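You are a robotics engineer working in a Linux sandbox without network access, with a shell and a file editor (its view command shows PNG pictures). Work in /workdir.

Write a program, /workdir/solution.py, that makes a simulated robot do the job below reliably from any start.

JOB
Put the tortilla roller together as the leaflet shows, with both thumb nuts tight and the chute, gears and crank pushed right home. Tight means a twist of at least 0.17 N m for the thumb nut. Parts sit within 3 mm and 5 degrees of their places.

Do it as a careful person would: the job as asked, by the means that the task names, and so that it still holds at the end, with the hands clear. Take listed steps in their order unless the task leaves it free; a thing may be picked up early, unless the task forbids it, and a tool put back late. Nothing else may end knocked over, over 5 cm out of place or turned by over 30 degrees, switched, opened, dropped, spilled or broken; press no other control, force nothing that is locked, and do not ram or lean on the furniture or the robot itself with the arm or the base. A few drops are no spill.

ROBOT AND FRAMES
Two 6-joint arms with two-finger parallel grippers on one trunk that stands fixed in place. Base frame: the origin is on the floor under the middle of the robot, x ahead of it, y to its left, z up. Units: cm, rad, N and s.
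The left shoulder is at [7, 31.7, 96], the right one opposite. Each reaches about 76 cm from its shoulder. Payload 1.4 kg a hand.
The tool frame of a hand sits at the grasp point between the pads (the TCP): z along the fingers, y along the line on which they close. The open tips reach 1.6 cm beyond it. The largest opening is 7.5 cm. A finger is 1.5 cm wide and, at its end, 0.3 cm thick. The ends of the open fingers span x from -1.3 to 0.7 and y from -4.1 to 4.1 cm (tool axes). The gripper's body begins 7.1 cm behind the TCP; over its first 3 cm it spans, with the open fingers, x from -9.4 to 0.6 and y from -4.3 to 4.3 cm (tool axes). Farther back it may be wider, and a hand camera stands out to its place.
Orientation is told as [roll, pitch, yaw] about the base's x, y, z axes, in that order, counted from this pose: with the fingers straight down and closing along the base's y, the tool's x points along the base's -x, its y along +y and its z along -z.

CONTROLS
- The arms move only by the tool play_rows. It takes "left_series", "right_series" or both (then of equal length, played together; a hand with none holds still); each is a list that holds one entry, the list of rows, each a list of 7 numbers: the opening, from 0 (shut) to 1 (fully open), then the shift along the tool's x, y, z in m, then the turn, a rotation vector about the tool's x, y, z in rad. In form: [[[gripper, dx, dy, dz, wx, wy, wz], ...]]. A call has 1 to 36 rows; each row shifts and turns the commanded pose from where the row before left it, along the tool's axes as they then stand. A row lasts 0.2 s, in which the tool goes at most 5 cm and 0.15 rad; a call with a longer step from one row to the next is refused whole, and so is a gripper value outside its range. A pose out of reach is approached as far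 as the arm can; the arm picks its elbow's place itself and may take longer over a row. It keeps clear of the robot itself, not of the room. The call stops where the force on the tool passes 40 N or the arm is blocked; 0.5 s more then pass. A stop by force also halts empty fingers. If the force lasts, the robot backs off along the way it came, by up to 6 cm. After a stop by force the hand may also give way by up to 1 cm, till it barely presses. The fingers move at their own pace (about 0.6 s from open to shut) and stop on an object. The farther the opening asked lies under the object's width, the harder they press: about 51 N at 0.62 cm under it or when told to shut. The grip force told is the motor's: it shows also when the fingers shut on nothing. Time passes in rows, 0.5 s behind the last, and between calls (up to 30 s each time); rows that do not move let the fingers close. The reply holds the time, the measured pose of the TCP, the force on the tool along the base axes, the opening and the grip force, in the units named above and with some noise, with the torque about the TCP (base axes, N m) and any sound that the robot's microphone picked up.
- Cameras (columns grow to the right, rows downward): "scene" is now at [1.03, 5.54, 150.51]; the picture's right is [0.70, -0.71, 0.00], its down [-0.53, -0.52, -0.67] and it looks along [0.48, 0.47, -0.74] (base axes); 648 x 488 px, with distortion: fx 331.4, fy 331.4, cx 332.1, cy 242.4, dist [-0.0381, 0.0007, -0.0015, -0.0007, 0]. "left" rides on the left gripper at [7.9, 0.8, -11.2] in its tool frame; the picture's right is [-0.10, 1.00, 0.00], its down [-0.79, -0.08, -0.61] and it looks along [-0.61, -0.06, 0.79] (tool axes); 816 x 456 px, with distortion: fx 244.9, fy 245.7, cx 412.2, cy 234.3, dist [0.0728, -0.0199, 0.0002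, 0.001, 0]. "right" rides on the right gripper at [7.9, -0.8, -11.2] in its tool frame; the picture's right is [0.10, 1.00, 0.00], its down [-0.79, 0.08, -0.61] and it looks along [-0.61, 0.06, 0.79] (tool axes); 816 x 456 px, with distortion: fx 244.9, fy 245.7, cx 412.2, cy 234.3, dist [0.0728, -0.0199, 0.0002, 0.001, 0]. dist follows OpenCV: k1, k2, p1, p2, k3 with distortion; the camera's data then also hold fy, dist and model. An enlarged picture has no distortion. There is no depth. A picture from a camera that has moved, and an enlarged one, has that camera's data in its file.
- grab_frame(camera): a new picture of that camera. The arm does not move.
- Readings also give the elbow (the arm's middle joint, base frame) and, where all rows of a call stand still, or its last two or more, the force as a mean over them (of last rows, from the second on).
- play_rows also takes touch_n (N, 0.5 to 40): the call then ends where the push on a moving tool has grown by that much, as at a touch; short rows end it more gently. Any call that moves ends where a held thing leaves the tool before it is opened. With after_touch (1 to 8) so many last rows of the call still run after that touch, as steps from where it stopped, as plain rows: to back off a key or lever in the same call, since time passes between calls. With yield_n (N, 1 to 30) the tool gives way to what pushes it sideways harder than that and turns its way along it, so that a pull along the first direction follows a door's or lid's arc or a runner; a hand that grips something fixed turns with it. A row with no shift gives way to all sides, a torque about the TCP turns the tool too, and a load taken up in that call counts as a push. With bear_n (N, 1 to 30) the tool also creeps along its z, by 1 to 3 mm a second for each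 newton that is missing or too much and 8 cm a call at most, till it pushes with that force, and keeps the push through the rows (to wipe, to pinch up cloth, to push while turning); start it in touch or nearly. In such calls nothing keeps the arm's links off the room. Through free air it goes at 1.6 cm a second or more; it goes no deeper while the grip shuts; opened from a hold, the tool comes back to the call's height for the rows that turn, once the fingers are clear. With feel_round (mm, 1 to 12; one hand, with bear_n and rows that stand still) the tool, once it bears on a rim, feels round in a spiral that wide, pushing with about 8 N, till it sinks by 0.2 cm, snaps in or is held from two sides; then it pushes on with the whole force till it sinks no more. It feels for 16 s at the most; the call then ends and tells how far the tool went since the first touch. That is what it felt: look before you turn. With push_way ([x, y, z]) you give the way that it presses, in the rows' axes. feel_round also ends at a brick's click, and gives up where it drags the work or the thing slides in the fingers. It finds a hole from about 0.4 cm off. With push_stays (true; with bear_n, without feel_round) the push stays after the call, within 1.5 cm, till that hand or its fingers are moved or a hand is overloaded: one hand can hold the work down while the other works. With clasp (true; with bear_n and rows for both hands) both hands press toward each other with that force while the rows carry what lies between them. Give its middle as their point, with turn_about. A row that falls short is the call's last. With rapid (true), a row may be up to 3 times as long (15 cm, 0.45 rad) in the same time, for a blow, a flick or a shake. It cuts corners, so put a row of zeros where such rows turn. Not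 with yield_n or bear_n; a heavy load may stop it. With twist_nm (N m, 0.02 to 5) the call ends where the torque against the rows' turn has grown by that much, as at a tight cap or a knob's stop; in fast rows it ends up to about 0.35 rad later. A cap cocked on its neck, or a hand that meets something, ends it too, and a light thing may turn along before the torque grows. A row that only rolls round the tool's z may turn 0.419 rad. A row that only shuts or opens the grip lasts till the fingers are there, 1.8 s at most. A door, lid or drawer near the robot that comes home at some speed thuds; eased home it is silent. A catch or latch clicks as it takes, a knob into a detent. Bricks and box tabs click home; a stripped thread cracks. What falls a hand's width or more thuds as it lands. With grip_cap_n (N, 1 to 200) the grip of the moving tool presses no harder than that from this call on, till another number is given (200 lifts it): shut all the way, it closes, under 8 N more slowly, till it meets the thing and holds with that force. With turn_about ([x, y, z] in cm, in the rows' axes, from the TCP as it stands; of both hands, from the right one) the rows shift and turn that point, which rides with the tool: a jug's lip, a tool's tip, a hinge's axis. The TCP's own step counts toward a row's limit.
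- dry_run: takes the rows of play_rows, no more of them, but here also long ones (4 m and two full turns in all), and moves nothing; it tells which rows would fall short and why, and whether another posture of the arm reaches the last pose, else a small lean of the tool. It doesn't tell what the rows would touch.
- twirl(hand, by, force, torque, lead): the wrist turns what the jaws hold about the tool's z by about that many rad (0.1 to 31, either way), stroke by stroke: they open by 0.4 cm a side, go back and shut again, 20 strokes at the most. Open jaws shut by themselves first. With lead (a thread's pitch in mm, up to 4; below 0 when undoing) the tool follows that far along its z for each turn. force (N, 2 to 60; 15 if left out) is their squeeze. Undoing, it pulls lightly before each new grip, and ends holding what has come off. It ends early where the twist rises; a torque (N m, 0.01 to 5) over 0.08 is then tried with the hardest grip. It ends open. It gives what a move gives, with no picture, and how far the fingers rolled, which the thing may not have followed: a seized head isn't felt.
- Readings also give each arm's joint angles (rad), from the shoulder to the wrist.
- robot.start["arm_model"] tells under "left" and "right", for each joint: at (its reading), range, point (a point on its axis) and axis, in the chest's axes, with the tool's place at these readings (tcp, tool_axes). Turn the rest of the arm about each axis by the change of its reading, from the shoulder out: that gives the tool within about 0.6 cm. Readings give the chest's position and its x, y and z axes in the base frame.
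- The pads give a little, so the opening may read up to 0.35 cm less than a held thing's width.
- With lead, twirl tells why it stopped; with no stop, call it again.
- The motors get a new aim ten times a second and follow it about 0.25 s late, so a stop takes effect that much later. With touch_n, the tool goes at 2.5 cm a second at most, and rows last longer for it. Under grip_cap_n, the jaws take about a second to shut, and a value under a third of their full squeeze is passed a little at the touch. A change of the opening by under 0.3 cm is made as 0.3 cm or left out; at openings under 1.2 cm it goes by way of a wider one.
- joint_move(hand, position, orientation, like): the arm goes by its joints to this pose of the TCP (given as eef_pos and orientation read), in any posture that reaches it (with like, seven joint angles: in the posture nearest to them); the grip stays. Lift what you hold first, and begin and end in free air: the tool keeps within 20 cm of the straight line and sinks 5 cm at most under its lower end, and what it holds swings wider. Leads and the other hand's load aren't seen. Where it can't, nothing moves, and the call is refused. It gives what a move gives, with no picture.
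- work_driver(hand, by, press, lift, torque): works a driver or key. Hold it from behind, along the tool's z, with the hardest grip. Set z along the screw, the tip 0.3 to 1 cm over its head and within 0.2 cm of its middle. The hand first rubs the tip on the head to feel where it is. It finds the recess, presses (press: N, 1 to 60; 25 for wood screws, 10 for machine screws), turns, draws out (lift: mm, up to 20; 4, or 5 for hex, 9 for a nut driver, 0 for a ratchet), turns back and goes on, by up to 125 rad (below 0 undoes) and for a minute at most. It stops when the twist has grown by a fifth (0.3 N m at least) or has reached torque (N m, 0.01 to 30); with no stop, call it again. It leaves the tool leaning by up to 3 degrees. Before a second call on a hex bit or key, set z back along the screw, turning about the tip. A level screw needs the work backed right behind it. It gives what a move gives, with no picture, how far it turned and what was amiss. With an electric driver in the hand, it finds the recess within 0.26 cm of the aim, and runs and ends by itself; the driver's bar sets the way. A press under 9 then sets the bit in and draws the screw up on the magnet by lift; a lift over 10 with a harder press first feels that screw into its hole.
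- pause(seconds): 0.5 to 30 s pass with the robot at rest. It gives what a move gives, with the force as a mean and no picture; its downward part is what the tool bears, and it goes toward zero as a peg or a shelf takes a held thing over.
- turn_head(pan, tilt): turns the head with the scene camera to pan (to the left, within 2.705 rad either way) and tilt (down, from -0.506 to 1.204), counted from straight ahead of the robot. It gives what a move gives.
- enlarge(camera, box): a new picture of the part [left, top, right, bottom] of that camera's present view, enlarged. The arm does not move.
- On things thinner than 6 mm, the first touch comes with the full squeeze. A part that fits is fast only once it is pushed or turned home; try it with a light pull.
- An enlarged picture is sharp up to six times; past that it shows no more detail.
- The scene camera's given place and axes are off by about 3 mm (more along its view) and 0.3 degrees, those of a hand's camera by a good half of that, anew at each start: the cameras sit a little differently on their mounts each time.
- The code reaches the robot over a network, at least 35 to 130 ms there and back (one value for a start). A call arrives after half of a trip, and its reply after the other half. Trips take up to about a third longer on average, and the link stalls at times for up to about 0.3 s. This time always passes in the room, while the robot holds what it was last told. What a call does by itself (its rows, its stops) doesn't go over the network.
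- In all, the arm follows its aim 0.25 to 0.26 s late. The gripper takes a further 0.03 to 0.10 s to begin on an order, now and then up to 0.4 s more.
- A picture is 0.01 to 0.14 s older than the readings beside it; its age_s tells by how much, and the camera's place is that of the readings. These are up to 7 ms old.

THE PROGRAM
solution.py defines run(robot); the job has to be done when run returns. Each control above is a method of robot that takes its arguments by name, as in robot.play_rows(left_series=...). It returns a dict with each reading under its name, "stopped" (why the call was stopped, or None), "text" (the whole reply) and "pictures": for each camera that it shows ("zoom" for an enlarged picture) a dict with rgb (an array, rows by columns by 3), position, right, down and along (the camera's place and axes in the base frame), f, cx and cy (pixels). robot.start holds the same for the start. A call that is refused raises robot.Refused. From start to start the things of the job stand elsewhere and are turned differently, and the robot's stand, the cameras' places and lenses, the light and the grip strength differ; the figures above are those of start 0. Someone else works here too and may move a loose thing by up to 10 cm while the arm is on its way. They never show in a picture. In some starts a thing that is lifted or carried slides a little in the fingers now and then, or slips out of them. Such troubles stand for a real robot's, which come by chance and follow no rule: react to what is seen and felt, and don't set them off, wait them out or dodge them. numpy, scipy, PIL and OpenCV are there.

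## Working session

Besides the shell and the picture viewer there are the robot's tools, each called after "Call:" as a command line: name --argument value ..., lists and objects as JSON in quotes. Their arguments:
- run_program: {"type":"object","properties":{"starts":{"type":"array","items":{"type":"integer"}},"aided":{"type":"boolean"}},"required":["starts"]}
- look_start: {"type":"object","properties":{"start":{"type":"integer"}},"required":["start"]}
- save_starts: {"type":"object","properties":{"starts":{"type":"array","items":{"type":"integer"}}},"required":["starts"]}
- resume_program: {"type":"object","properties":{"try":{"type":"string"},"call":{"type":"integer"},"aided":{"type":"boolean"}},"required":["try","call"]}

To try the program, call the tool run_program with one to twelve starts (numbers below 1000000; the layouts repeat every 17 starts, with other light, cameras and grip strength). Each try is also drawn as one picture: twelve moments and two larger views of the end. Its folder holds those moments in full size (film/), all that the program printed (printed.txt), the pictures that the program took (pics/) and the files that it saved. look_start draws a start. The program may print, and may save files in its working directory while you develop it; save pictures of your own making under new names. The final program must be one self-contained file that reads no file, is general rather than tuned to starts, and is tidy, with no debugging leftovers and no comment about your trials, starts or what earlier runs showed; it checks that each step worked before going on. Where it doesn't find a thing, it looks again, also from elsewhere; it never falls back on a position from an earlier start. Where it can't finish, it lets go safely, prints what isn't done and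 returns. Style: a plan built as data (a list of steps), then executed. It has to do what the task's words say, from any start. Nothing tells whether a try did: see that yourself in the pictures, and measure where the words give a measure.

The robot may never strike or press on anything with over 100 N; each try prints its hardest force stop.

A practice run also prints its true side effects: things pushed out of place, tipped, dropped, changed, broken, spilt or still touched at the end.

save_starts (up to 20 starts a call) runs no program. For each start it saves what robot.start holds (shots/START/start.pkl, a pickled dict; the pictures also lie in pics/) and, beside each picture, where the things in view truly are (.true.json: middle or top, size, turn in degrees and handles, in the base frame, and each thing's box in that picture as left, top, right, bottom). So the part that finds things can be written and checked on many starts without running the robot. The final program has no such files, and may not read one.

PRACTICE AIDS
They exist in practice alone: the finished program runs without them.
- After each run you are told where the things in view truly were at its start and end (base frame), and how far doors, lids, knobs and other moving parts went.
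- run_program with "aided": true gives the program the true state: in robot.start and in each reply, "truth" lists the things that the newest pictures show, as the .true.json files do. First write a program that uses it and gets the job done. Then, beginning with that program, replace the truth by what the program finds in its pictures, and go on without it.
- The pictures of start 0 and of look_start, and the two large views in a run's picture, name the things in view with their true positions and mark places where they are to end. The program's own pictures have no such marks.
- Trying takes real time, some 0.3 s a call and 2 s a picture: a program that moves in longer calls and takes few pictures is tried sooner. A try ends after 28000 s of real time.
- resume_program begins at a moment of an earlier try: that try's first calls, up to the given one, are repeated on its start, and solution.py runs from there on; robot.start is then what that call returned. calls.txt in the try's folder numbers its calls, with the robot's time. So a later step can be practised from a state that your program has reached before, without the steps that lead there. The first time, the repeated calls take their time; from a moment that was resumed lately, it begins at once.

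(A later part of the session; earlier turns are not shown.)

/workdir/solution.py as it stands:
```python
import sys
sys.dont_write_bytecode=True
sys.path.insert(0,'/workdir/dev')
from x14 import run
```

```bash
cd /workdir; ls; wc -l src/*.py; cat dev/opt.json; cat mk.sh; cat log.sh
```

```text
dev
fits.sh
log.sh
mk.sh
montage.py
pics
runs
shots
solution.py
src
start0
sub.py
tile.py
truths.py
    81 src/a_geometry.py
   172 src/b_shape.py
   215 src/c_models.py
   230 src/d_vision.py
   293 src/e_arm.py
   124 src/f_room.py
   181 src/g_plan.py
   289 src/i_hands.py
   226 src/j_find.py
   316 src/k_steps.py
   101 src/z_main.py
  2228 total
{"setbacks":0,"verb":0,"exec":"for s in (REAR,FRONT): room.part_in(s).pose=home_of(room,s)"}
#!/bin/bash
# make a stub solution.py that runs dev/$1.py
cat > /workdir/solution.py <<F
import sys
sys.dont_write_bytecode=True
sys.path.insert(0,'/workdir/dev')
from $1 import run
F
#!/bin/bash
# log.sh RUN[_startK] [from-regex] [lines]  : the log from a step on
d=$(ls -d /workdir/runs/$(printf %03d ${1%%_*})_*$( [[ $1 == *_* ]] && echo "start${1##*_}") | head -1)
if [ -z "$2" ]; then grep -E '^(==|Setback| gauge| hold| entry| square|Trace)' $d/log.txt; else awk -v r="$2" '$0~r{f=1} f' $d/log.txt | head -${3:-60} | cut -c1-${4:-170}; fi
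```

```bash
cd /workdir; cat src/a_geometry.py src/b_shape.py src/c_models.py
```

```text
import collections
import copy
import itertools

import cv2
import numpy as np
from scipy.sparse.csgraph import dijkstra
from scipy.spatial.transform import Rotation

# ---------------------------------------------------------------- geometry (cm, rad)

DEG = np.pi / 180
X, Y, Z = np.eye(3)


def rigid(R=None, p=(0, 0, 0)):
    M = np.eye(4)
    if R is not None:
        M[:3, :3] = R
    M[:3, 3] = p
    return M


def shift(x=0.0, y=0.0, z=0.0):
    return rigid(None, (x, y, z))


def rotation(vector):
    return cv2.Rodrigues(np.array(vector, float))[0]


def turn(axis, angle, about=(0, 0, 0)):
    R = rotation(np.multiply(axis, angle))
    return rigid(R, about - R @ about)


def turn_of(M):
    return Rotation.from_matrix(M[:3, :3]).as_rotvec()


def inverse(M):
    return rigid(M[:3, :3].T, -M[:3, :3].T @ M[:3, 3])


def moved(M, points):
    return np.asarray(points, float) @ M[:3, :3].T + M[:3, 3]


def norm(v):
    return float(np.linalg.norm(v))


def unit(v):
    return np.asarray(v, float) / max(norm(v), 1e-12)


def wrap(angle, period=2 * np.pi):
    return (angle + period / 2) % period - period / 2


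def nudge(twist, pivot=(0, 0, 0)):
    """The motion that turns by twist[3:] about the pivot and shifts by twist[:3]."""
    R = rotation(twist[3:])
    return rigid(R, pivot - R @ pivot + twist[:3])


def gap(A, B):
    """The twist about A's origin that takes pose A to pose B."""
    return np.concatenate([B[:3, 3] - A[:3, 3], turn_of(B @ inverse(A))])


def between(A, B, share):
    return nudge(gap(A, B) * share, A[:3, 3]) @ A


def heading(M):
    return np.arctan2(M[1, 0], M[0, 0])


def corners(low, high):
    return np.array([[x, y, z] for x in (low[0], high[0]) for y in (low[1], high[1]) for z in (low[2], high[2])])


# ---------------------------------------------------------------- shapes

ALONG_X = rigid(np.array([Y, Z, X]).T)


def circle(radius, count=32, centre=(0, 0), start=0.0, sweep=None):
    angles = start + (np.arange(count) * 2 * np.pi / count if sweep is None else np.linspace(0, sweep, count))
    return np.stack([np.cos(angles), np.sin(angles)], 1) * np.reshape(radius, (-1, 1)) + centre


def rectangle(x0, x1, y0, y1):
    return np.array([[x0, y0], [x1, y0], [x1, y1], [x0, y1]], float)


def level(outline, z):
    return np.column_stack([outline, np.full(len(outline), z)])


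def loft(rings, bores=(), at=np.eye(4), creases=True, paint=None):
    """A solid through counter-clockwise rings, listed from below; each bore is a list of rings too."""
    points, faces, lids = [], [], ([], [])
    for k, stack in enumerate([rings, *bores]):
        loops = []
        for ring in stack:
            loops.append(list(range(len(points), len(points) + len(ring))))
            points += list(ring[::-1] if k else ring)
        for low, high in zip(loops, loops[1:]):
            faces += [[[low[i - 1], low[i], high[i], high[i - 1]]] for i in range(len(low))]
        lids[0].append(loops[0][::-1])
        lids[1].append(loops[-1])
    return moved(at, points), faces + list(lids), creases, paint


def prism(outline, low, high, holes=(), **more):
    return loft([level(outline, low), level(outline, high)], [[level(h, low), level(h, high)] for h in holes], **more)


def lathe(profile, count=32, centre=(0, 0), **more):
    return loft([level(circle(r, count, centre), z) for r, z in profile], **more)


def block(low, high, **more):
    return prism(rectangle(low[0], high[0], low[1], high[1]), low[2], high[2], **more)


class Shape:
    """The faces and edges of a rigid thing, as a camera would see them."""

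    def __init__(self, *solids, paint='any'):
        self.paints = tuple(dict.fromkeys(solid[3] or paint for solid in solids))
        sides, creased, painted, count, face = [], [], [], 0, 0
        for points, faces, creases, own_paint in solids:
            for loops in faces:
                sides += [(count + loop[i - 1], count + loop[i], face) for loop in loops for i in range(len(loop))]
                creased.append(creases)
                painted.append(self.paints.index(own_paint or paint))
                face += 1
            count += len(points)
        self.points = np.vstack([solid[0] for solid in solids])
        self.low, self.high = self.points.min(0), self.points.max(0)
        self.sides = np.array(sides)
        self.first = np.searchsorted(self.sides[:, 2], np.arange(face))
        normals = np.add.reduceat(np.cross(self.points[self.sides[:, 0]], self.points[self.sides[:, 1]]), self.first)
        self.normals = normals / np.maximum(np.linalg.norm(normals, axis=1, keepdims=True), 1e-12)
        owner = {(a, b): f for a, b, f in sides}
        self.edges = np.array([(a, b, f, owner[b, a]) for a, b, f in sides if a < b])
        bend = (self.normals[self.edges[:, 2]] * self.normals[self.edges[:, 3]]).sum(1)
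        self.sharp = (bend < np.cos(26 * DEG)) & np.array(creased)[self.edges[:, 2]]
        self.painted = np.array(painted)[self.edges[:, 2]]

    def seen_from(self, M):
        """Corners, face normals and face offsets in the camera's axes; an offset under 0 faces the camera."""
        points, normals = moved(M, self.points), self.normals @ M[:3, :3].T
        return points, normals, (normals * points[self.sides[self.first, 0]]).sum(1)

    def hides(self, M, spots):
        """Which of these spots (camera axes) lie behind the shape."""
        points, normals, offsets = self.seen_from(M)
        hidden = np.zeros(len(spots), bool)
        front = (offsets < -1e-6) & (np.minimum.reduceat(points[self.sides[:, 0], 2], self.first) > 0.3)
        if not front.any():
            return hidden
        flat = (points[:, :2] / np.maximum(points[:, 2:], 0.3)).astype(np.float32)
        rays = spots / spots[:, 2:]
        sides = self.sides[front[self.sides[:, 2]]]
        a, b = flat[sides[:, 0]], flat[sides[:, 1]]
        near = np.flatnonzero(((rays[:, :2] > a.min(0)) & (rays[:, :2] < a.max(0))).all(1))
        u, v = rays[near, :1].astype(np.float32), rays[near, 1:2].astype(np.float32)
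        rise = b[:, 1] - a[:, 1]
        slope = (b[:, 0] - a[:, 0]) / np.where(rise == 0, 1, rise)
        crossed = ((a[:, 1] > v) != (b[:, 1] > v)) & (u < a[:, 0] + (v - a[:, 1]) * slope)
        inside = np.logical_xor.reduceat(crossed, np.searchsorted(sides[:, 2], np.flatnonzero(front)), axis=1)
        depth = offsets[front] / np.minimum(rays[near] @ normals[front].T, -1e-9)
        hidden[near] = (inside & (depth < spots[near, 2:] - 0.04)).any(1)
        return hidden

    def edge_spots(self, M, view, most):
        """Evenly spread spots on the edges in view: the edge and the share along it, for each."""
        points, _, offsets = self.seen_from(M)
        one, other = offsets[self.edges[:, 2]] < 0, offsets[self.edges[:, 3]] < 0
        ahead = (points[self.edges[:, :2], 2] > 1).all(1)
        chosen = np.flatnonzero(((one != other) | (one & self.sharp)) & ahead)
        if not len(chosen):
            return chosen, np.zeros(0)
        a, b = points[self.edges[chosen, 0]], points[self.edges[chosen, 1]]
        lengths = np.minimum(np.linalg.norm(view.pixels(b) - view.pixels(a), axis=1), 2500) + 1e-9
        ends = np.cumsum(lengths)
        marks = np.arange(1, ends[-1], 2.5)
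        which = np.searchsorted(ends, marks)
        share = 1 - (ends[which] - marks) / lengths[which]
        keep = np.flatnonzero(view.shows(view.pixels(a[which] + (b - a)[which] * share[:, None]), 4))
        if len(keep) > most:
            keep = keep[np.linspace(0, len(keep) - 1, most).astype(int)]
        return chosen[which[keep]], share[keep]

    def on_edges(self, edges, share):
        a, b = self.points[self.edges[edges, 0]], self.points[self.edges[edges, 1]]
        return a + (b - a) * share[:, None], b - a


# ---------------------------------------------------------------- solids to keep clear of

def box(low, high, at=np.eye(4)):
    low, high = np.array(low, float), np.array(high, float)
    return at @ shift(*(low + high) / 2), (high - low) / 2, False


def rod(radius, low, high, centre=(0, 0), at=np.eye(4)):
    return at @ shift(*centre, (low + high) / 2), np.array([radius, radius, (high - low) / 2]), True


def placed(solids, pose):
    return [(pose @ M, half, is_round) for M, half, is_round in solids]


def skin(solids, step=1.2):
    """Points all over the surface of the solids."""
    points = []
    for M, half, is_round in solids:
        marks = [np.linspace(-h, h, int(2 * h / step) + 2) for h in half]
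        if is_round:
            ring = circle(half[0], 4 * int(half[0] / step + 2))
            own = np.vstack([level(ring, z) for z in marks[2]])
        else:
            own = np.stack(np.meshgrid(*marks), -1).reshape(-1, 3)
            own = own[(np.abs(own) > half - 1e-6).any(1)]
        points.append(moved(M, own))
    return np.vstack(points)


class Obstacles:
    def __init__(self, solids):
        poses = np.array([solid[0] for solid in solids])
        self.axes, self.centres = poses[:, :3, :3], poses[:, :3, 3]
        self.halves = np.array([solid[1] for solid in solids])
        self.round = np.array([solid[2] for solid in solids])
        self.spans = np.einsum('mij,mj->mi', np.abs(self.axes), self.halves)

    def distance(self, points, far):
        """How far each point lies from the nearest solid (below 0: inside), up to `far`."""
        flat = np.ascontiguousarray(points.reshape(-1, 3).T)
        least = np.full(flat.shape[1], far)
        low, high = flat.min(1) - far, flat.max(1) + far
        for k in np.flatnonzero(((self.centres + self.spans > low) & (self.centres - self.spans < high)).all(1)):
            own = np.abs(self.axes[k].T @ flat - (self.centres[k] @ self.axes[k])[:, None])
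            if self.round[k]:
                own[0], own[1] = np.hypot(own[0], own[1]), 0
            own -= self.halves[k][:, None]
            least = np.minimum(least, np.sqrt((np.maximum(own, 0) ** 2).sum(0)) + np.minimum(own.max(0), 0))
        return least.reshape(points.shape[:-1])


# ---------------------------------------------------------------- the machine and its parts
# The machine's axes: origin on the table between the studs, x to the crank's side, y to the back, z up.

TABLE, BOARD_TOP = 74.0, 0.8
BASE_TOP, AXLE_HEIGHT, WALL_TOP, STUD_TOP = 1.27, 9.56, 11.3, 13.5
STUD_X, AXLE_Y, ROD_Y = 7.7, 2.1, 5.42
LEFT_END, RIGHT_END = 10.6, 11.0
TOOTH, FINGER_END = 2 * np.pi / 28, 1.55


def mirrored(half):
    half = np.array(half, float)
    return np.vstack([half, half[::-1] * [-1, 1]])


def spins(axis, count):
    return [turn(axis, 2 * np.pi * k / count) for k in range(count)]


def frame_shape():
    wall = mirrored([(7.19, BASE_TOP), (6.41, 10.86), (6.0, WALL_TOP), (AXLE_Y + 0.79, WALL_TOP), (AXLE_Y + 0.635, 10.9),
                     *circle(0.635, 9, (AXLE_Y, 9.59), 0, -np.pi), (AXLE_Y - 0.635, 10.9), (AXLE_Y - 0.79, WALL_TOP)])
    window = np.vstack([circle(1.63, 9, (k * 2.12, 4.66), -k * np.pi / 2, np.pi) for k in (1, -1)])
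    bends = [(8.21, 9.2), (-8.21, 9.2), (-8.21, -9.2), (8.21, -9.2)]
    rings = [level(np.vstack([circle(radius, 4, centre, k * np.pi / 2, np.pi / 2) for k, centre in enumerate(bends)]), z)
             for radius, z in ((0.19, 0.08), (0.27, 0.27), (0.27, 1.0), (0.19, 1.19), (0.02, BASE_TOP))]
    solids = [loft(rings, creases=False), block((-6.9, 6.15, BASE_TOP), (6.9, 6.75, 2.5))]
    for k in (-1, 1):
        solids += [prism(wall, k * STUD_X - 0.8, k * STUD_X + 0.8, [window], at=ALONG_X),
                   lathe([(0.4, -6.9), (0.4, 6.9)], 16, (k * ROD_Y, 10.1), at=ALONG_X, paint='any'),
                   lathe([(0.27, WALL_TOP), (0.27, 13.35), (0.17, STUD_TOP)], 16, (k * STUD_X, 0), creases=False, paint='any')]
        solids += [lathe([(0.54, BASE_TOP), (0.38, 1.47)], 16, (k * 6.0, y), creases=False) for y in (-8.45, 8.45)]
    return Shape(*solids, paint='green')


def frame_solids():
    solids = [box((-8.5, -9.5, 0), (8.5, 9.5, BASE_TOP)), box((-6.9, 6.15, 0), (6.9, 6.75, 2.5))]
    for k in (-1, 1):
        x = k * STUD_X
        solids += [box((x - 0.8, -7.19, 0), (x + 0.8, 7.19, 5)), box((x - 0.8, -6.9, 5), (x + 0.8, 6.9, 8.9)),
                   box((x - 0.8, -6.55, 8.9), (x + 0.8, 6.55, WALL_TOP)),
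                   rod(0.4, -6.9, 6.9, (k * ROD_Y, 10.1), ALONG_X), rod(0.3, WALL_TOP, STUD_TOP, (x, 0))]
    return solids


def grips(point, closing, approach, width, depths, tilts=range(-70, 71, 10), cost=0.0):
    """Ways to pinch a point: (the tool's pose, the width held, how poor a hold it is)."""
    found = []
    for depth in depths:
        for tilt in tilts:
            z = rotation(np.multiply(closing, tilt * DEG)) @ approach
            for y in (np.array(closing, float), np.negative(closing)):
                pose = rigid(np.array([np.cross(y, z), y, z]).T, point) @ shift(0.35 * depth - 0.06, 0, depth - FINGER_END)
                found.append((pose, width, cost + 0.5 * (max(depths) - depth)))
    return found


def all_round(ways, turns):
    return [(M @ pose, width, cost) for M in turns for pose, width, cost in ways]


class Kind:
    """A kind of part: its looks, its bulk, how it can be held and can lie, and which turns leave it the same.
    A hold that costs SLIGHT or more serves only to shift it a little."""

    def __init__(self, name, colour, shape, solids, ways, rests, alike=(np.eye(4),), axle=None):
        self.name, self.colour, self.shape, self.solids, self.alike, self.axle = name, colour, shape, solids, np.array(alike), axle
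        self.skin = skin(solids)
        self.core = np.array([moved(M, share * half * (np.arange(3) == half.argmax())) for M, half, _ in solids for share in (-0.6, 0, 0.6)])
        self.middle, self.size = (shape.low + shape.high) / 2, (shape.high - shape.low).max()
        self.grips, self.widths, self.costs = (np.array([way[k] for way in ways]) for k in range(3))
        self.rests = [shift(z=-moved(M, self.skin)[:, 2].min()) @ M @ shift(*-self.middle * [1, 1, 0]) for M in rests]


SLIGHT = 10
FULL_TURN = range(0, 360, 10)
UPRIGHT = np.eye(4)


def chute():
    wall = np.array([(-7.25, 0), (7.25, 0), (7.25, 5.8), (5.25, 5.8), (-7.25, 1.8)])
    slide = np.array([(-7.25, 0), (7.25, 5.0), (7.25, 5.3), (-7.25, 0.3)])
    shape = Shape(prism(wall, 6.4, 6.7, at=ALONG_X), prism(wall, -6.7, -6.4, at=ALONG_X),
                  prism(slide, -6.4, 6.4, at=ALONG_X, paint='any'), paint='green')
    slope = shift(0, -7.25, 0) @ turn(X, np.arctan2(5, 14.5))
    solids, ways = [box((-6.4, 0.1, 0), (6.4, 15.3, 0.28), slope)], []
    for x in (-6.55, 6.55):
        solids += [box((x - 0.15, 0.55, 0), (x + 0.15, 13.7, 1.6), slope), box((x - 0.15, -7.25, 0), (x + 0.15, 0, 1.8)),
                   box((x - 0.15, -1, 0), (x + 0.15, 7.25, 3.8)), box((x - 0.15, 5.25, 3.8), (x + 0.15, 7.25, 5.8))]
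        for y in (-4, -2.5, -1):
            ways += grips((x, y, 3.55 + 0.33 * y), X, -Z, 0.3, (0.55, 0.3), cost=-0.1 * y)
    return Kind('chute', 'any', shape, solids, ways, [UPRIGHT])


def square_end(end):
    """The chamfered square at the left end of a roller."""
    rings = [level(rectangle(-half, half, -half, half), x) for half, x in ((0.295, -end), (0.425, 0.14 - end), (0.425, -8.6))]
    return [loft(rings, at=ALONG_X), lathe([(0.6, -8.6), (0.6, -6.7)], 24, at=ALONG_X)]


def roller(name, right_end, square_right):
    solids = [lathe([(1.87, -6.7), (2.0, -6.57), (2.0, 6.57), (1.87, 6.7)], 48, at=ALONG_X), *square_end(LEFT_END)]
    if square_right:
        solids += [(moved(turn(Z, np.pi), solid[0]), *solid[1:]) for solid in square_end(right_end)]
    else:
        solids.append(lathe([(0.6, 6.7), (0.6, right_end)], 24, at=ALONG_X))
    bulk = [rod(2.0, -6.7, 6.7, at=ALONG_X), rod(0.55, -LEFT_END, right_end, at=ALONG_X)]
    ways = grips((0, 0, 0), Y, -Z, 4.0, (1.0, 0.6), range(-50, 51, 10))
    ways += [way for x in (-8.0, 8.0, 9.0) for way in grips((x, 0, 0), Y, -Z, 1.2, (0.7,), range(-60, 61, 10), SLIGHT)]
    return Kind(name, 'pale', Shape(*solids), bulk, ways, [UPRIGHT], spins(X, 36), X)


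def bar():
    pegs = [((-0.8, y - 0.6, 0), (0.8, y + 0.6, 1)) for y in (-AXLE_Y, AXLE_Y)]
    shape = Shape(prism(rectangle(-0.9, 0.9, -4, 4), 1, 2, [circle(0.34, 20)]),
                  *[block(*peg, paint='brass') for peg in pegs], paint='green')
    solids = [box((-0.9, -4, 1), (0.9, 4, 2))] + [box(*peg) for peg in pegs]
    ways = grips((0, 0, 1.55), X, -Z, 1.8, (0.5, 0.3), FULL_TURN) + grips((0, 1.5, 1.55), X, -Z, 1.8, (0.5, 0.3, 0.1), FULL_TURN, 0.2)
    ways += grips((0, 0, 1.5), Z, X, 1.0, (0.6,), cost=SLIGHT)
    for roll, yaw in itertools.product((-28, -14, 0, 14, 28), (-20, 0, 20)):
        skew, width = turn(Z, yaw * DEG) @ turn(Y, roll * DEG), 1.8 + (abs(roll) + 2 * abs(yaw)) / 100
        for y in (0, 3):
            askew = grips((0, 0, 0), X, -Z, width, (0.4,), cost=SLIGHT + (abs(roll) + abs(yaw)) / 20 + y / 6)
            ways += all_round(askew, [shift(0, y, 1.55) @ skew])
    return Kind('bar', 'green', shape, solids, ways, [UPRIGHT, turn(Y, np.pi / 2), turn(Y, np.pi)], spins(Z, 2))


def nut():
    shape = Shape(prism(circle(1.13), 0.45, 1.6, [circle(0.315, 16)]), lathe([(0.82, 0), (0.82, 0.45)], paint='brass'))
    ways = grips((0, 0, 1.05), Y, -Z, 2.3, (0.6, 0.4), range(-175, 180, 5))
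    return Kind('nut', 'any', shape, [rod(1.15, 0, 1.6)], ways, [UPRIGHT, turn(X, np.pi), turn(X, np.pi / 2)], spins(Z, 24), Z)


def gear():
    angles = (np.arange(28)[:, None] + 0.14 + np.array([-0.37, -0.14, 0.14, 0.37])).ravel() * TOOTH
    teeth = np.stack([np.cos(angles), np.sin(angles)], 1) * np.tile([1.95, 2.24, 2.24, 1.95], 28)[:, None]
    shape = Shape(prism(teeth, -0.8, 0.8, [rectangle(-0.475, 0.475, -0.475, 0.475)], at=ALONG_X), paint='brass')
    ways = grips((0, 0, 1.3), X, -Z, 1.6, (0.7, 0.45), (0,)) + grips((0, 0, 0), Y, -Z, 4.0, (0.6,), range(0, 91, 10), 0.6)
    ways += grips((0.45, 0, 0), Y, -Z, 4.0, (0.6, 0.3), range(-30, 91, 10), 0.8)
    alike = [M @ flip for M in spins(X, 4) for flip in spins(Z, 2)]
    return Kind('gear', 'gold', shape, [rod(2.0, -0.8, 0.8, at=ALONG_X)], all_round(ways, spins(X, 48)[:12]),
                [UPRIGHT, turn(Y, np.pi / 2)], alike, X)


def crank():
    end = (0, -6.6)
    shape = Shape(prism(circle(1.09), 0, 2.2, [rectangle(-0.455, 0.455, -0.455, 0.455)], at=ALONG_X),
                  block((0.2, -0.69, -5.75), (1.2, 0.69, -0.85)), lathe([(1.07, 0.2), (1.07, 1.2)], 32, end, at=ALONG_X),
                  lathe([(0.9, 1.2), (1.09, 1.8), (1.09, 6.0), (0.78, 6.6)], 32, end, at=ALONG_X, paint='brass'), paint='green')
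    solids = [rod(1.1, 0, 2.2, at=ALONG_X), box((0.2, -0.7, -6.6), (1.2, 0.7, 0)), rod(1.1, 0.2, 6.6, end, ALONG_X)]
    ways = grips((0.7, 0, -2.4), X, Y, 1.0, (0.8,), FULL_TURN) + grips((0.7, 0, -3.4), X, Y, 1.0, (0.8,), FULL_TURN, 0.2)
    return Kind('crank', 'green', shape, solids, ways, [turn(X, np.pi / 2), turn(X, -np.pi / 2)])


def hopper():
    plate = mirrored([(4.3, 2.5), (4.3, 0), (4.92, 0), (4.92, 1.2), (5.88, 1.2), (5.88, 0), (6.4, 0), (6.4, 3), (3.04, 3), (5.35, 7.8)])
    wall = np.array([(2.48, 2.5), (2.8, 2.5), (5.35, 7.8), (5.03, 7.8)])
    lean = shift(0, 2.64, 2.5) @ turn(X, -np.arctan2(2.55, 5.3))
    shape = Shape(*[solid for M in spins(Z, 2) for solid in (prism(plate, 6.1, 6.4, at=M @ ALONG_X), prism(wall, -6.1, 6.1, at=M @ ALONG_X))])
    half = [box((-6.4, -0.15, 0), (6.4, 0.15, 5.9), lean), box((6.1, -4, 2.5), (6.4, 4, 5.5)), box((6.1, -5, 5.5), (6.4, 5, 7.8)),
            box((6.1, -6.4, 0), (6.4, -4.3, 3)), box((6.1, 4.3, 0), (6.4, 6.4, 3))]
    ways = all_round(grips((0, 0, 4.9), Y, -Z, 0.3, (1.0,), range(-60, 61, 10)), [lean])
    ways += [way for y in (-2, 0, 2) for way in grips((6.25, y, 6.8), X, -Z, 0.3, (1.0,), cost=0.3 + 0.2 * abs(y))]
    return Kind('hopper', 'pale', shape, [solid for M in spins(Z, 2) for solid in placed(half, M)], ways, [UPRIGHT], spins(Z, 2))


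def board():
    blocks = [((-11.5, -10.2, 0), (11.5, 10.2, BOARD_TOP))]
    blocks += [((-6.5, k * y - 0.25, BOARD_TOP), (6.5, k * y + 0.25, 1.4)) for y in (1.9, 5.27, 9.07) for k in (-1, 1)]
    shape = Shape(*[block(*one) for one in blocks], paint='brass')
    return Kind('board', 'brass', shape, [box(*one) for one in blocks], [], [UPRIGHT], spins(Z, 2))


def leaflet():
    sheet, lean = ((-20.4, 0, 0.1), (20.4, 0.3, 31)), turn(X, -20 * DEG)
    return Kind('leaflet', 'any', Shape(block(*sheet, at=lean)), [box((-21, -0.3, 0), (21, 1, 32), lean), box((-21, 0, 0), (21, 14, 3))], [], [UPRIGHT])


GEAR_BLANK = Shape(lathe([(2.17, -0.8), (2.17, 0.8)], at=ALONG_X))
STUB = Shape(lathe([(0.6, -8.6), (0.6, -8.5)], 24, at=ALONG_X), square_end(LEFT_END)[0])
BOARD, LEAFLET = board(), leaflet()
FRAME, FRAME_SOLIDS = frame_shape(), frame_solids()
CHUTE, BAR, NUT, GEAR, CRANK, HOPPER = chute(), bar(), nut(), gear(), crank(), hopper()
PLAIN, FORMING = roller('plain roller', 10.0, False), roller('forming roller', RIGHT_END, True)


# ---------------------------------------------------------------- the hand, in the tool's axes

FINGER = np.array([(-6.5, -7.6, 0.45, 2.5), (-5.0, -6.3, 0.39, 2.1), (-1.1, -3.05, 0.11, 0.67), (FINGER_END, -0.5, 0.0, 0.27)])
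FINGER_EDGE = 0.6


def hand_shape(opening, with_body=True):
    """FINGER's rows give, from base to tip: z, the x of the sloping edge, the set-back of the pad and the thickness."""
    fingers = [loft([level(rectangle(x, FINGER_EDGE, *sorted(k * (opening / 2 + back + np.array([0, thick])))), z)
                     for z, x, back, thick in FINGER[0 if with_body else 1:]]) for k in (-1, 1)]
    return Shape(*fingers, *[block((-9.4, -6.5, -9.5), (0.7, 6.5, -6.5))] * with_body)


def hand_balls():
    """Balls that fill the shut hand: x, y, z, radius, and the way each goes as the hand opens."""
    balls = []
    for z in (1.42, 0.95, 0.35, -0.35, -1.1, -2.0, -3.0, -4.2, -5.5, -6.7):
        x, back, thick = (np.interp(z, FINGER[:, 0], FINGER[:, k]) for k in (1, 2, 3))
        radius = thick / 2
        across = np.linspace(x + radius, FINGER_EDGE - radius, int((FINGER_EDGE - x) / (0.45 + 1.2 * radius)) + 1)
        balls += [(u, k * (back + radius), z, radius, k) for u in across for k in (-1, 1)]
    balls += [(x, y, -8.3, 1.6, 0) for x in (-8.2, -5.7, -3.1, -0.6) for y in (-3.2, -1.1, 1.1, 3.2)]
    balls += [(-4.44, 0, -12, 3.5, 0), (-4.44, 0, -15, 3.5, 0), (-8.2, 0, -10.5, 2.3, 0), (8.5, 0, -12.2, 2.8, 0)]
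    return np.array(balls + [(x, 0, -12.6, 1.6, 0) for x in (0, 2, 4, 6)])


HAND = hand_balls()
```

```bash
cd /workdir; cat src/d_vision.py
```

```text
# ---------------------------------------------------------------- fitting shapes to pictures

def camera_pose(picture):
    u, _, v = np.linalg.svd(np.array([picture['right'], picture['down'], picture['along']], float).T)
    return rigid(u @ v, picture['position'])


def behind_balls(spots, centres, radii):
    """Which spots the balls hide from the origin."""
    ranges = np.linalg.norm(spots, axis=1, keepdims=True)
    along = spots / ranges @ centres.T
    return (((centres ** 2).sum(1) - along ** 2 < radii ** 2) & (along < ranges) & (along > 0)).any(1)


class View:
    """A picture without distortion, its camera's pose, and the (shape, pose) pairs and balls that may block it."""

    def __init__(self, picture, pose=None, blocked_by=()):
        self.pose = camera_pose(picture) if pose is None else pose
        self.blocked_by, self.balls = list(blocked_by), None
        self.focal = np.array([picture['f'], picture.get('fy', picture['f'])], float)
        self.centre = np.array([picture['cx'], picture['cy']], float)
        rgb = np.ascontiguousarray(picture['rgb'])
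        if 'dist' in picture:
            K = np.array([[self.focal[0], 0, self.centre[0]], [0, self.focal[1], self.centre[1]], [0, 0, 1]])
            maps = cv2.initUndistortRectifyMap(K, np.array(picture['dist'], float), None, K, rgb.shape[1::-1], cv2.CV_32FC1)
            rgb = cv2.remap(rgb, *maps, cv2.INTER_CUBIC, borderMode=cv2.BORDER_REPLICATE)
        self.rgb = rgb
        self.size = np.array(rgb.shape[1::-1])
        self.smooth = cv2.GaussianBlur(rgb.astype(np.float32), (0, 0), 0.7)
        opponents = np.float32([[0.5, 0.5, 0.5], [1.3, -1.3, 0], [0.6, 0.6, -1.2]])
        self.tones = cv2.transform(np.sqrt(self.smooth + 8) * 22, opponents)
        self.slopes, self.paints = {}, {}

    def paint(self, name):
        """How far each pixel has this paint's colour, from 0 to 1."""
        if name not in self.paints:
            red, green, blue = cv2.split(cv2.GaussianBlur(self.smooth, (0, 0), 0.7) + 4)
            greenness, warmth = (green - red) / (green + red), (red - blue) / (red + blue)
            share = {'green': (greenness - 0.05) / 0.07, 'brass': (warmth - 0.25) / 0.12, 'gold': (warmth - 0.5) / 0.12,
                     'pale': np.minimum((0.35 - warmth) / 0.1, (0.1 - greenness) / 0.05), 'any': np.ones_like(red)}[name]
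            self.paints[name] = np.clip(share, 0, 1)
        return self.paints[name]

    def pixels(self, spots):
        return spots[..., :2] / np.maximum(spots[..., 2:], 0.1) * self.focal + self.centre

    def project(self, points):
        return self.pixels(moved(inverse(self.pose), points))

    def on_plane(self, pixels, height):
        flat = (np.asarray(pixels, float) - self.centre) / self.focal
        rays = np.concatenate([flat, np.ones_like(flat[..., :1])], -1) @ self.pose[:3, :3].T
        return self.pose[:3, 3] + rays * (height - self.pose[2, 3]) / rays[..., 2:]

    def shows(self, pixels, border=0):
        return ((pixels >= border) & (pixels <= self.size - 1 - border)).all(-1)

    def unbounded(self):
        """The same view with nothing in the way."""
        view = copy.copy(self)
        view.blocked_by, view.balls = [], None
        return view

    def stencil(self, paint, size):
        """The same view, showing nothing but the patches of this paint, with gaps of `size` pixels closed."""
        view, disc = copy.copy(self), cv2.getStructuringElement(cv2.MORPH_ELLIPSE, (int(size) | 1,) * 2)
        patches = cv2.morphologyEx(self.paint(paint), cv2.MORPH_CLOSE, disc)
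        view.tones, view.slopes = cv2.merge([cv2.GaussianBlur(patches, (0, 0), size / 8) * 60] * 3), {}
        return view

    def edge_maps(self, step, paint):
        """How clearly an edge of this paint runs through each pixel, for eight directions, at one pixel in `step`."""
        if (step, paint) not in self.slopes:
            small, painted = (cv2.resize(image, None, fx=1 / step, fy=1 / step, interpolation=cv2.INTER_AREA)
                              for image in (self.tones, self.paint(paint)))
            gx, gy = (cv2.Sobel(small, cv2.CV_32F, *way, scale=1 / 8) for way in ((1, 0), (0, 1)))
            xx, yy, xy = (gx * gx).sum(2), (gy * gy).sum(2), (gx * gy).sum(2)
            size = np.sqrt(xx + yy) + 1e-6
            strength = size ** 2 / (size ** 2 + 7 ** 2) * cv2.dilate(painted, np.ones((3, 3), np.uint8))
            maps = [strength * np.maximum(((xx - yy) * np.cos(a) + 2 * xy * np.sin(a)) / size ** 2, 0) ** 3
                    for a in np.arange(8) * np.pi / 4]
            maps = [cv2.GaussianBlur(m, (0, 0), 0.8) - cv2.GaussianBlur(m, (0, 0), 5) for m in np.float32(maps)]
            self.slopes[step, paint] = np.pad(np.array(maps), ((0, 0), (1, 1), (1, 1)))
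        return self.slopes[step, paint]


class Outline:
    """The visible edge spots of a shape in one view, and the picture's edges near them."""

    def __init__(self, shape, pose, view, most=700):
        self.view, self.paints, self.to_camera = view, shape.paints, inverse(view.pose)
        M = self.to_camera @ pose
        edges, share = shape.edge_spots(M, view, most)
        spots = moved(M, shape.on_edges(edges, share)[0])
        clear = ~shape.hides(M, spots)
        for other, place in view.blocked_by:
            clear[clear] = ~other.hides(self.to_camera @ place, spots[clear])
        if view.balls is not None:
            clear &= ~behind_balls(spots, moved(self.to_camera, view.balls[0]), view.balls[1])
        self.edges, self.share = edges[clear], share[clear]
        self.painted = shape.painted[self.edges]
        self.points, ways = shape.on_edges(self.edges, self.share)
        self.pixels = self.at(pose)
        along = view.pixels(moved(M, self.points + ways * 0.01)) - self.pixels
        self.along = along / np.maximum(np.linalg.norm(along, axis=1, keepdims=True), 1e-12)
        self.across = self.along[:, ::-1] * [1, -1]
        self.ways = np.round(np.arctan2(self.across[:, 1], self.across[:, 0]) * 8 / np.pi).astype(int) % 8

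    def at(self, pose):
        return self.view.pixels(moved(self.to_camera @ pose, self.points))

    def agreement(self, pixels, step):
        """The mean edge strength under the spots, for a stack of places of them."""
        cell = np.floor((pixels + 0.5) / step).astype(int) + 1
        total = 0
        for k, paint in enumerate(self.paints):
            maps, own = self.view.edge_maps(step, paint), self.painted == k
            columns, rows = np.clip(cell[..., own, 0], 0, maps.shape[2] - 1), np.clip(cell[..., own, 1], 0, maps.shape[1] - 1)
            total = total + maps[self.ways[own], rows, columns].sum(-1)
        return total / max(len(self.ways), 1)

    def search(self, reach):
        """Finds the strongest few edges across each spot."""
        steps = np.arange(-reach - 2, reach + 3, dtype=np.float32)
        line = self.pixels[:, None] + self.across[:, None] * steps[:, None]
        profile = sum(cv2.remap(self.view.tones, np.float32(line + self.along[:, None] * k), None, cv2.INTER_LINEAR,
                                borderMode=cv2.BORDER_REPLICATE) for k in (-3, -1.5, 0, 1.5, 3)) / 5
        slope = np.linalg.norm(profile[:, 2:] - profile[:, :-2], axis=2) / 2
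        before, here, after = slope[:, :-2], slope[:, 1:-1], slope[:, 2:]
        painted = np.choose(self.painted[:, None], [cv2.remap(self.view.paint(name), np.float32(line), None, cv2.INTER_LINEAR)
                                                    for name in self.paints])
        peaks = np.where((here > before) & (here >= after) & (here > 2.5), here, 0) * np.maximum(painted[:, :-4], painted[:, 4:])
        places = steps[2:-2] + 0.5 * (before - after) / np.minimum(before - 2 * here + after, -1e-6)
        best = np.argsort(-peaks, axis=1)[:, :4]
        peaks = np.take_along_axis(peaks, best, 1)
        self.offsets = np.where(peaks > 0, np.take_along_axis(places, best, 1), 1e3)
        self.strengths = peaks ** 2 / (peaks ** 2 + 7 ** 2) * np.sqrt(peaks / np.maximum(peaks[:, :1], 1e-6))

    def support(self):
        """How strong an edge runs right through each spot, from 0 to 1."""
        self.search(3)
        return (self.strengths * np.exp(-0.5 * (self.offsets / 0.9) ** 2)).max(1)

    def slide(self, pose):
        return ((self.at(pose) - self.pixels) * self.across).sum(1)

    def pull(self, slide, blur):
        """How far each spot should slide to meet its edge, and how surely."""
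        apart = self.offsets - slide[:, None]
        likely = self.strengths * np.exp(-0.5 * (apart / blur) ** 2)
        total = likely.sum(1) + 1e-9
        return (likely * apart).sum(1) / total, total / (total + 0.1)


def leeway(pose, shifts, turns, axes=None):
    """The twists (columns, one sigma each) by which a pose may be wrong, along the given axes."""
    axes = np.eye(3) if axes is None else axes[:3, :3]
    return np.block([[axes * np.broadcast_to(shifts, 3), np.zeros((3, 3))],
                     [np.zeros((3, 3)), axes * np.broadcast_to(turns, 3)]])


class Fit:
    """The pose of a shape that best meets the edges in the views, starting from a guess.
    `match` is the share of its outline that is met, `weakest` that share in the direction where it is least."""

    def __init__(self, shape, guess, views, doubt, reach=None, pivot=None, most=700):
        self.shape, self.guess, self.views, self.doubt, self.most = shape, guess, views, doubt, most
        self.pivot = moved(guess, (shape.low + shape.high) / 2) if pivot is None else pivot
        self.state, self.firmness = np.zeros(doubt.shape[1]), np.eye(doubt.shape[1])
        self.match, self.weakest, self.count = 0.0, 0.0, 0
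        if reach is None:
            scale = max(view.focal[0] / norm(view.pose[:3, 3] - self.pivot) for view in views)
            reach = 3 * scale * max(np.linalg.norm(doubt[:3], 2), np.linalg.norm(doubt[3:], 2) * norm(shape.high - shape.low) / 4)
        for step, needed, span in ((8, 70, 200), (4, 24, 70), (2, 7, 16)):
            if reach > needed:
                self.sweep(min(reach, span), step)
                reach = 2.5 * step
        for span, blurs in ((10, (5, 4, 3)), (6, (2.5, 2, 1.5)), (3, (1.2, 1, 0.8))):
            if span <= max(reach, 3) * 2:
                self.settle(span, blurs)
        self.pose = self.pose_at(self.state)
        self.spread = doubt @ np.linalg.inv(self.firmness) @ doubt.T

    def pose_at(self, state):
        return nudge(self.doubt @ state, self.pivot) @ self.guess

    def outlines(self, most):
        found = [Outline(self.shape, self.pose_at(self.state), view, most) for view in self.views]
        return [outline for outline in found if len(outline.points) >= 8]

    def nudged(self):
        return [self.pose_at(self.state + step) for step in np.eye(len(self.state)) * 1e-3]

    def sweep(self, reach, step):
        """Tries the three ways in which the doubt moves the outline most, on a grid."""
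        outlines = self.outlines(250)
        if not outlines:
            return
        rates = [np.stack([o.at(pose) - o.pixels for pose in self.nudged()], -1) * 1e3 for o in outlines]
        stacked = np.concatenate(rates).reshape(-1, len(self.state))
        _, sizes, ways = np.linalg.svd(stacked, full_matrices=False)
        sizes = sizes[:3] / np.sqrt(len(stacked) / 2)
        spans = [np.arange(-n, n + 1) * step / size for size in sizes for n in [int(min(reach, 3.5 * size) / step)]]
        grid = np.stack(np.meshgrid(*spans), -1).reshape(-1, len(spans))
        states = grid[(grid ** 2).sum(1) < 14] @ ways[:len(spans)]
        score = sum(o.agreement(o.pixels + np.einsum('nak,gk->gna', rate, states, optimize=True), step) * len(o.points)
                    for o, rate in zip(outlines, rates))
        self.state = self.state + states[np.argmax(score * np.exp(-0.02 * ((states + self.state) ** 2).sum(1)))]

    def settle(self, span, blurs):
        outlines = self.outlines(self.most)
        self.count = sum(len(o.points) for o in outlines)
        if not outlines:
            return
        for outline in outlines:
            outline.search(span)
        rates = np.concatenate([np.stack([o.slide(pose) for pose in self.nudged()], 1) * 1e3 for o in outlines])
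        worth = np.concatenate([np.full(len(o.points), min(0.4, 120 / len(o.points))) for o in outlines])
        for blur in np.repeat(blurs, 3):
            pose = self.pose_at(self.state)
            pull, sure = (np.concatenate(x) for x in zip(*(o.pull(o.slide(pose), blur) for o in outlines)))
            weighted = rates.T * sure * worth / max(blur / 2, 0.6) ** 2
            self.firmness = weighted @ rates + np.eye(len(self.state))
            self.state = self.state + 1.3 * np.linalg.solve(self.firmness, weighted @ pull - self.state)
        across = np.concatenate([o.across for o in outlines])
        self.match = float(sure.mean())
        self.weakest = np.linalg.eigvals(np.linalg.solve(across.T @ across + np.eye(2), across.T * sure @ across)).real.min()
```

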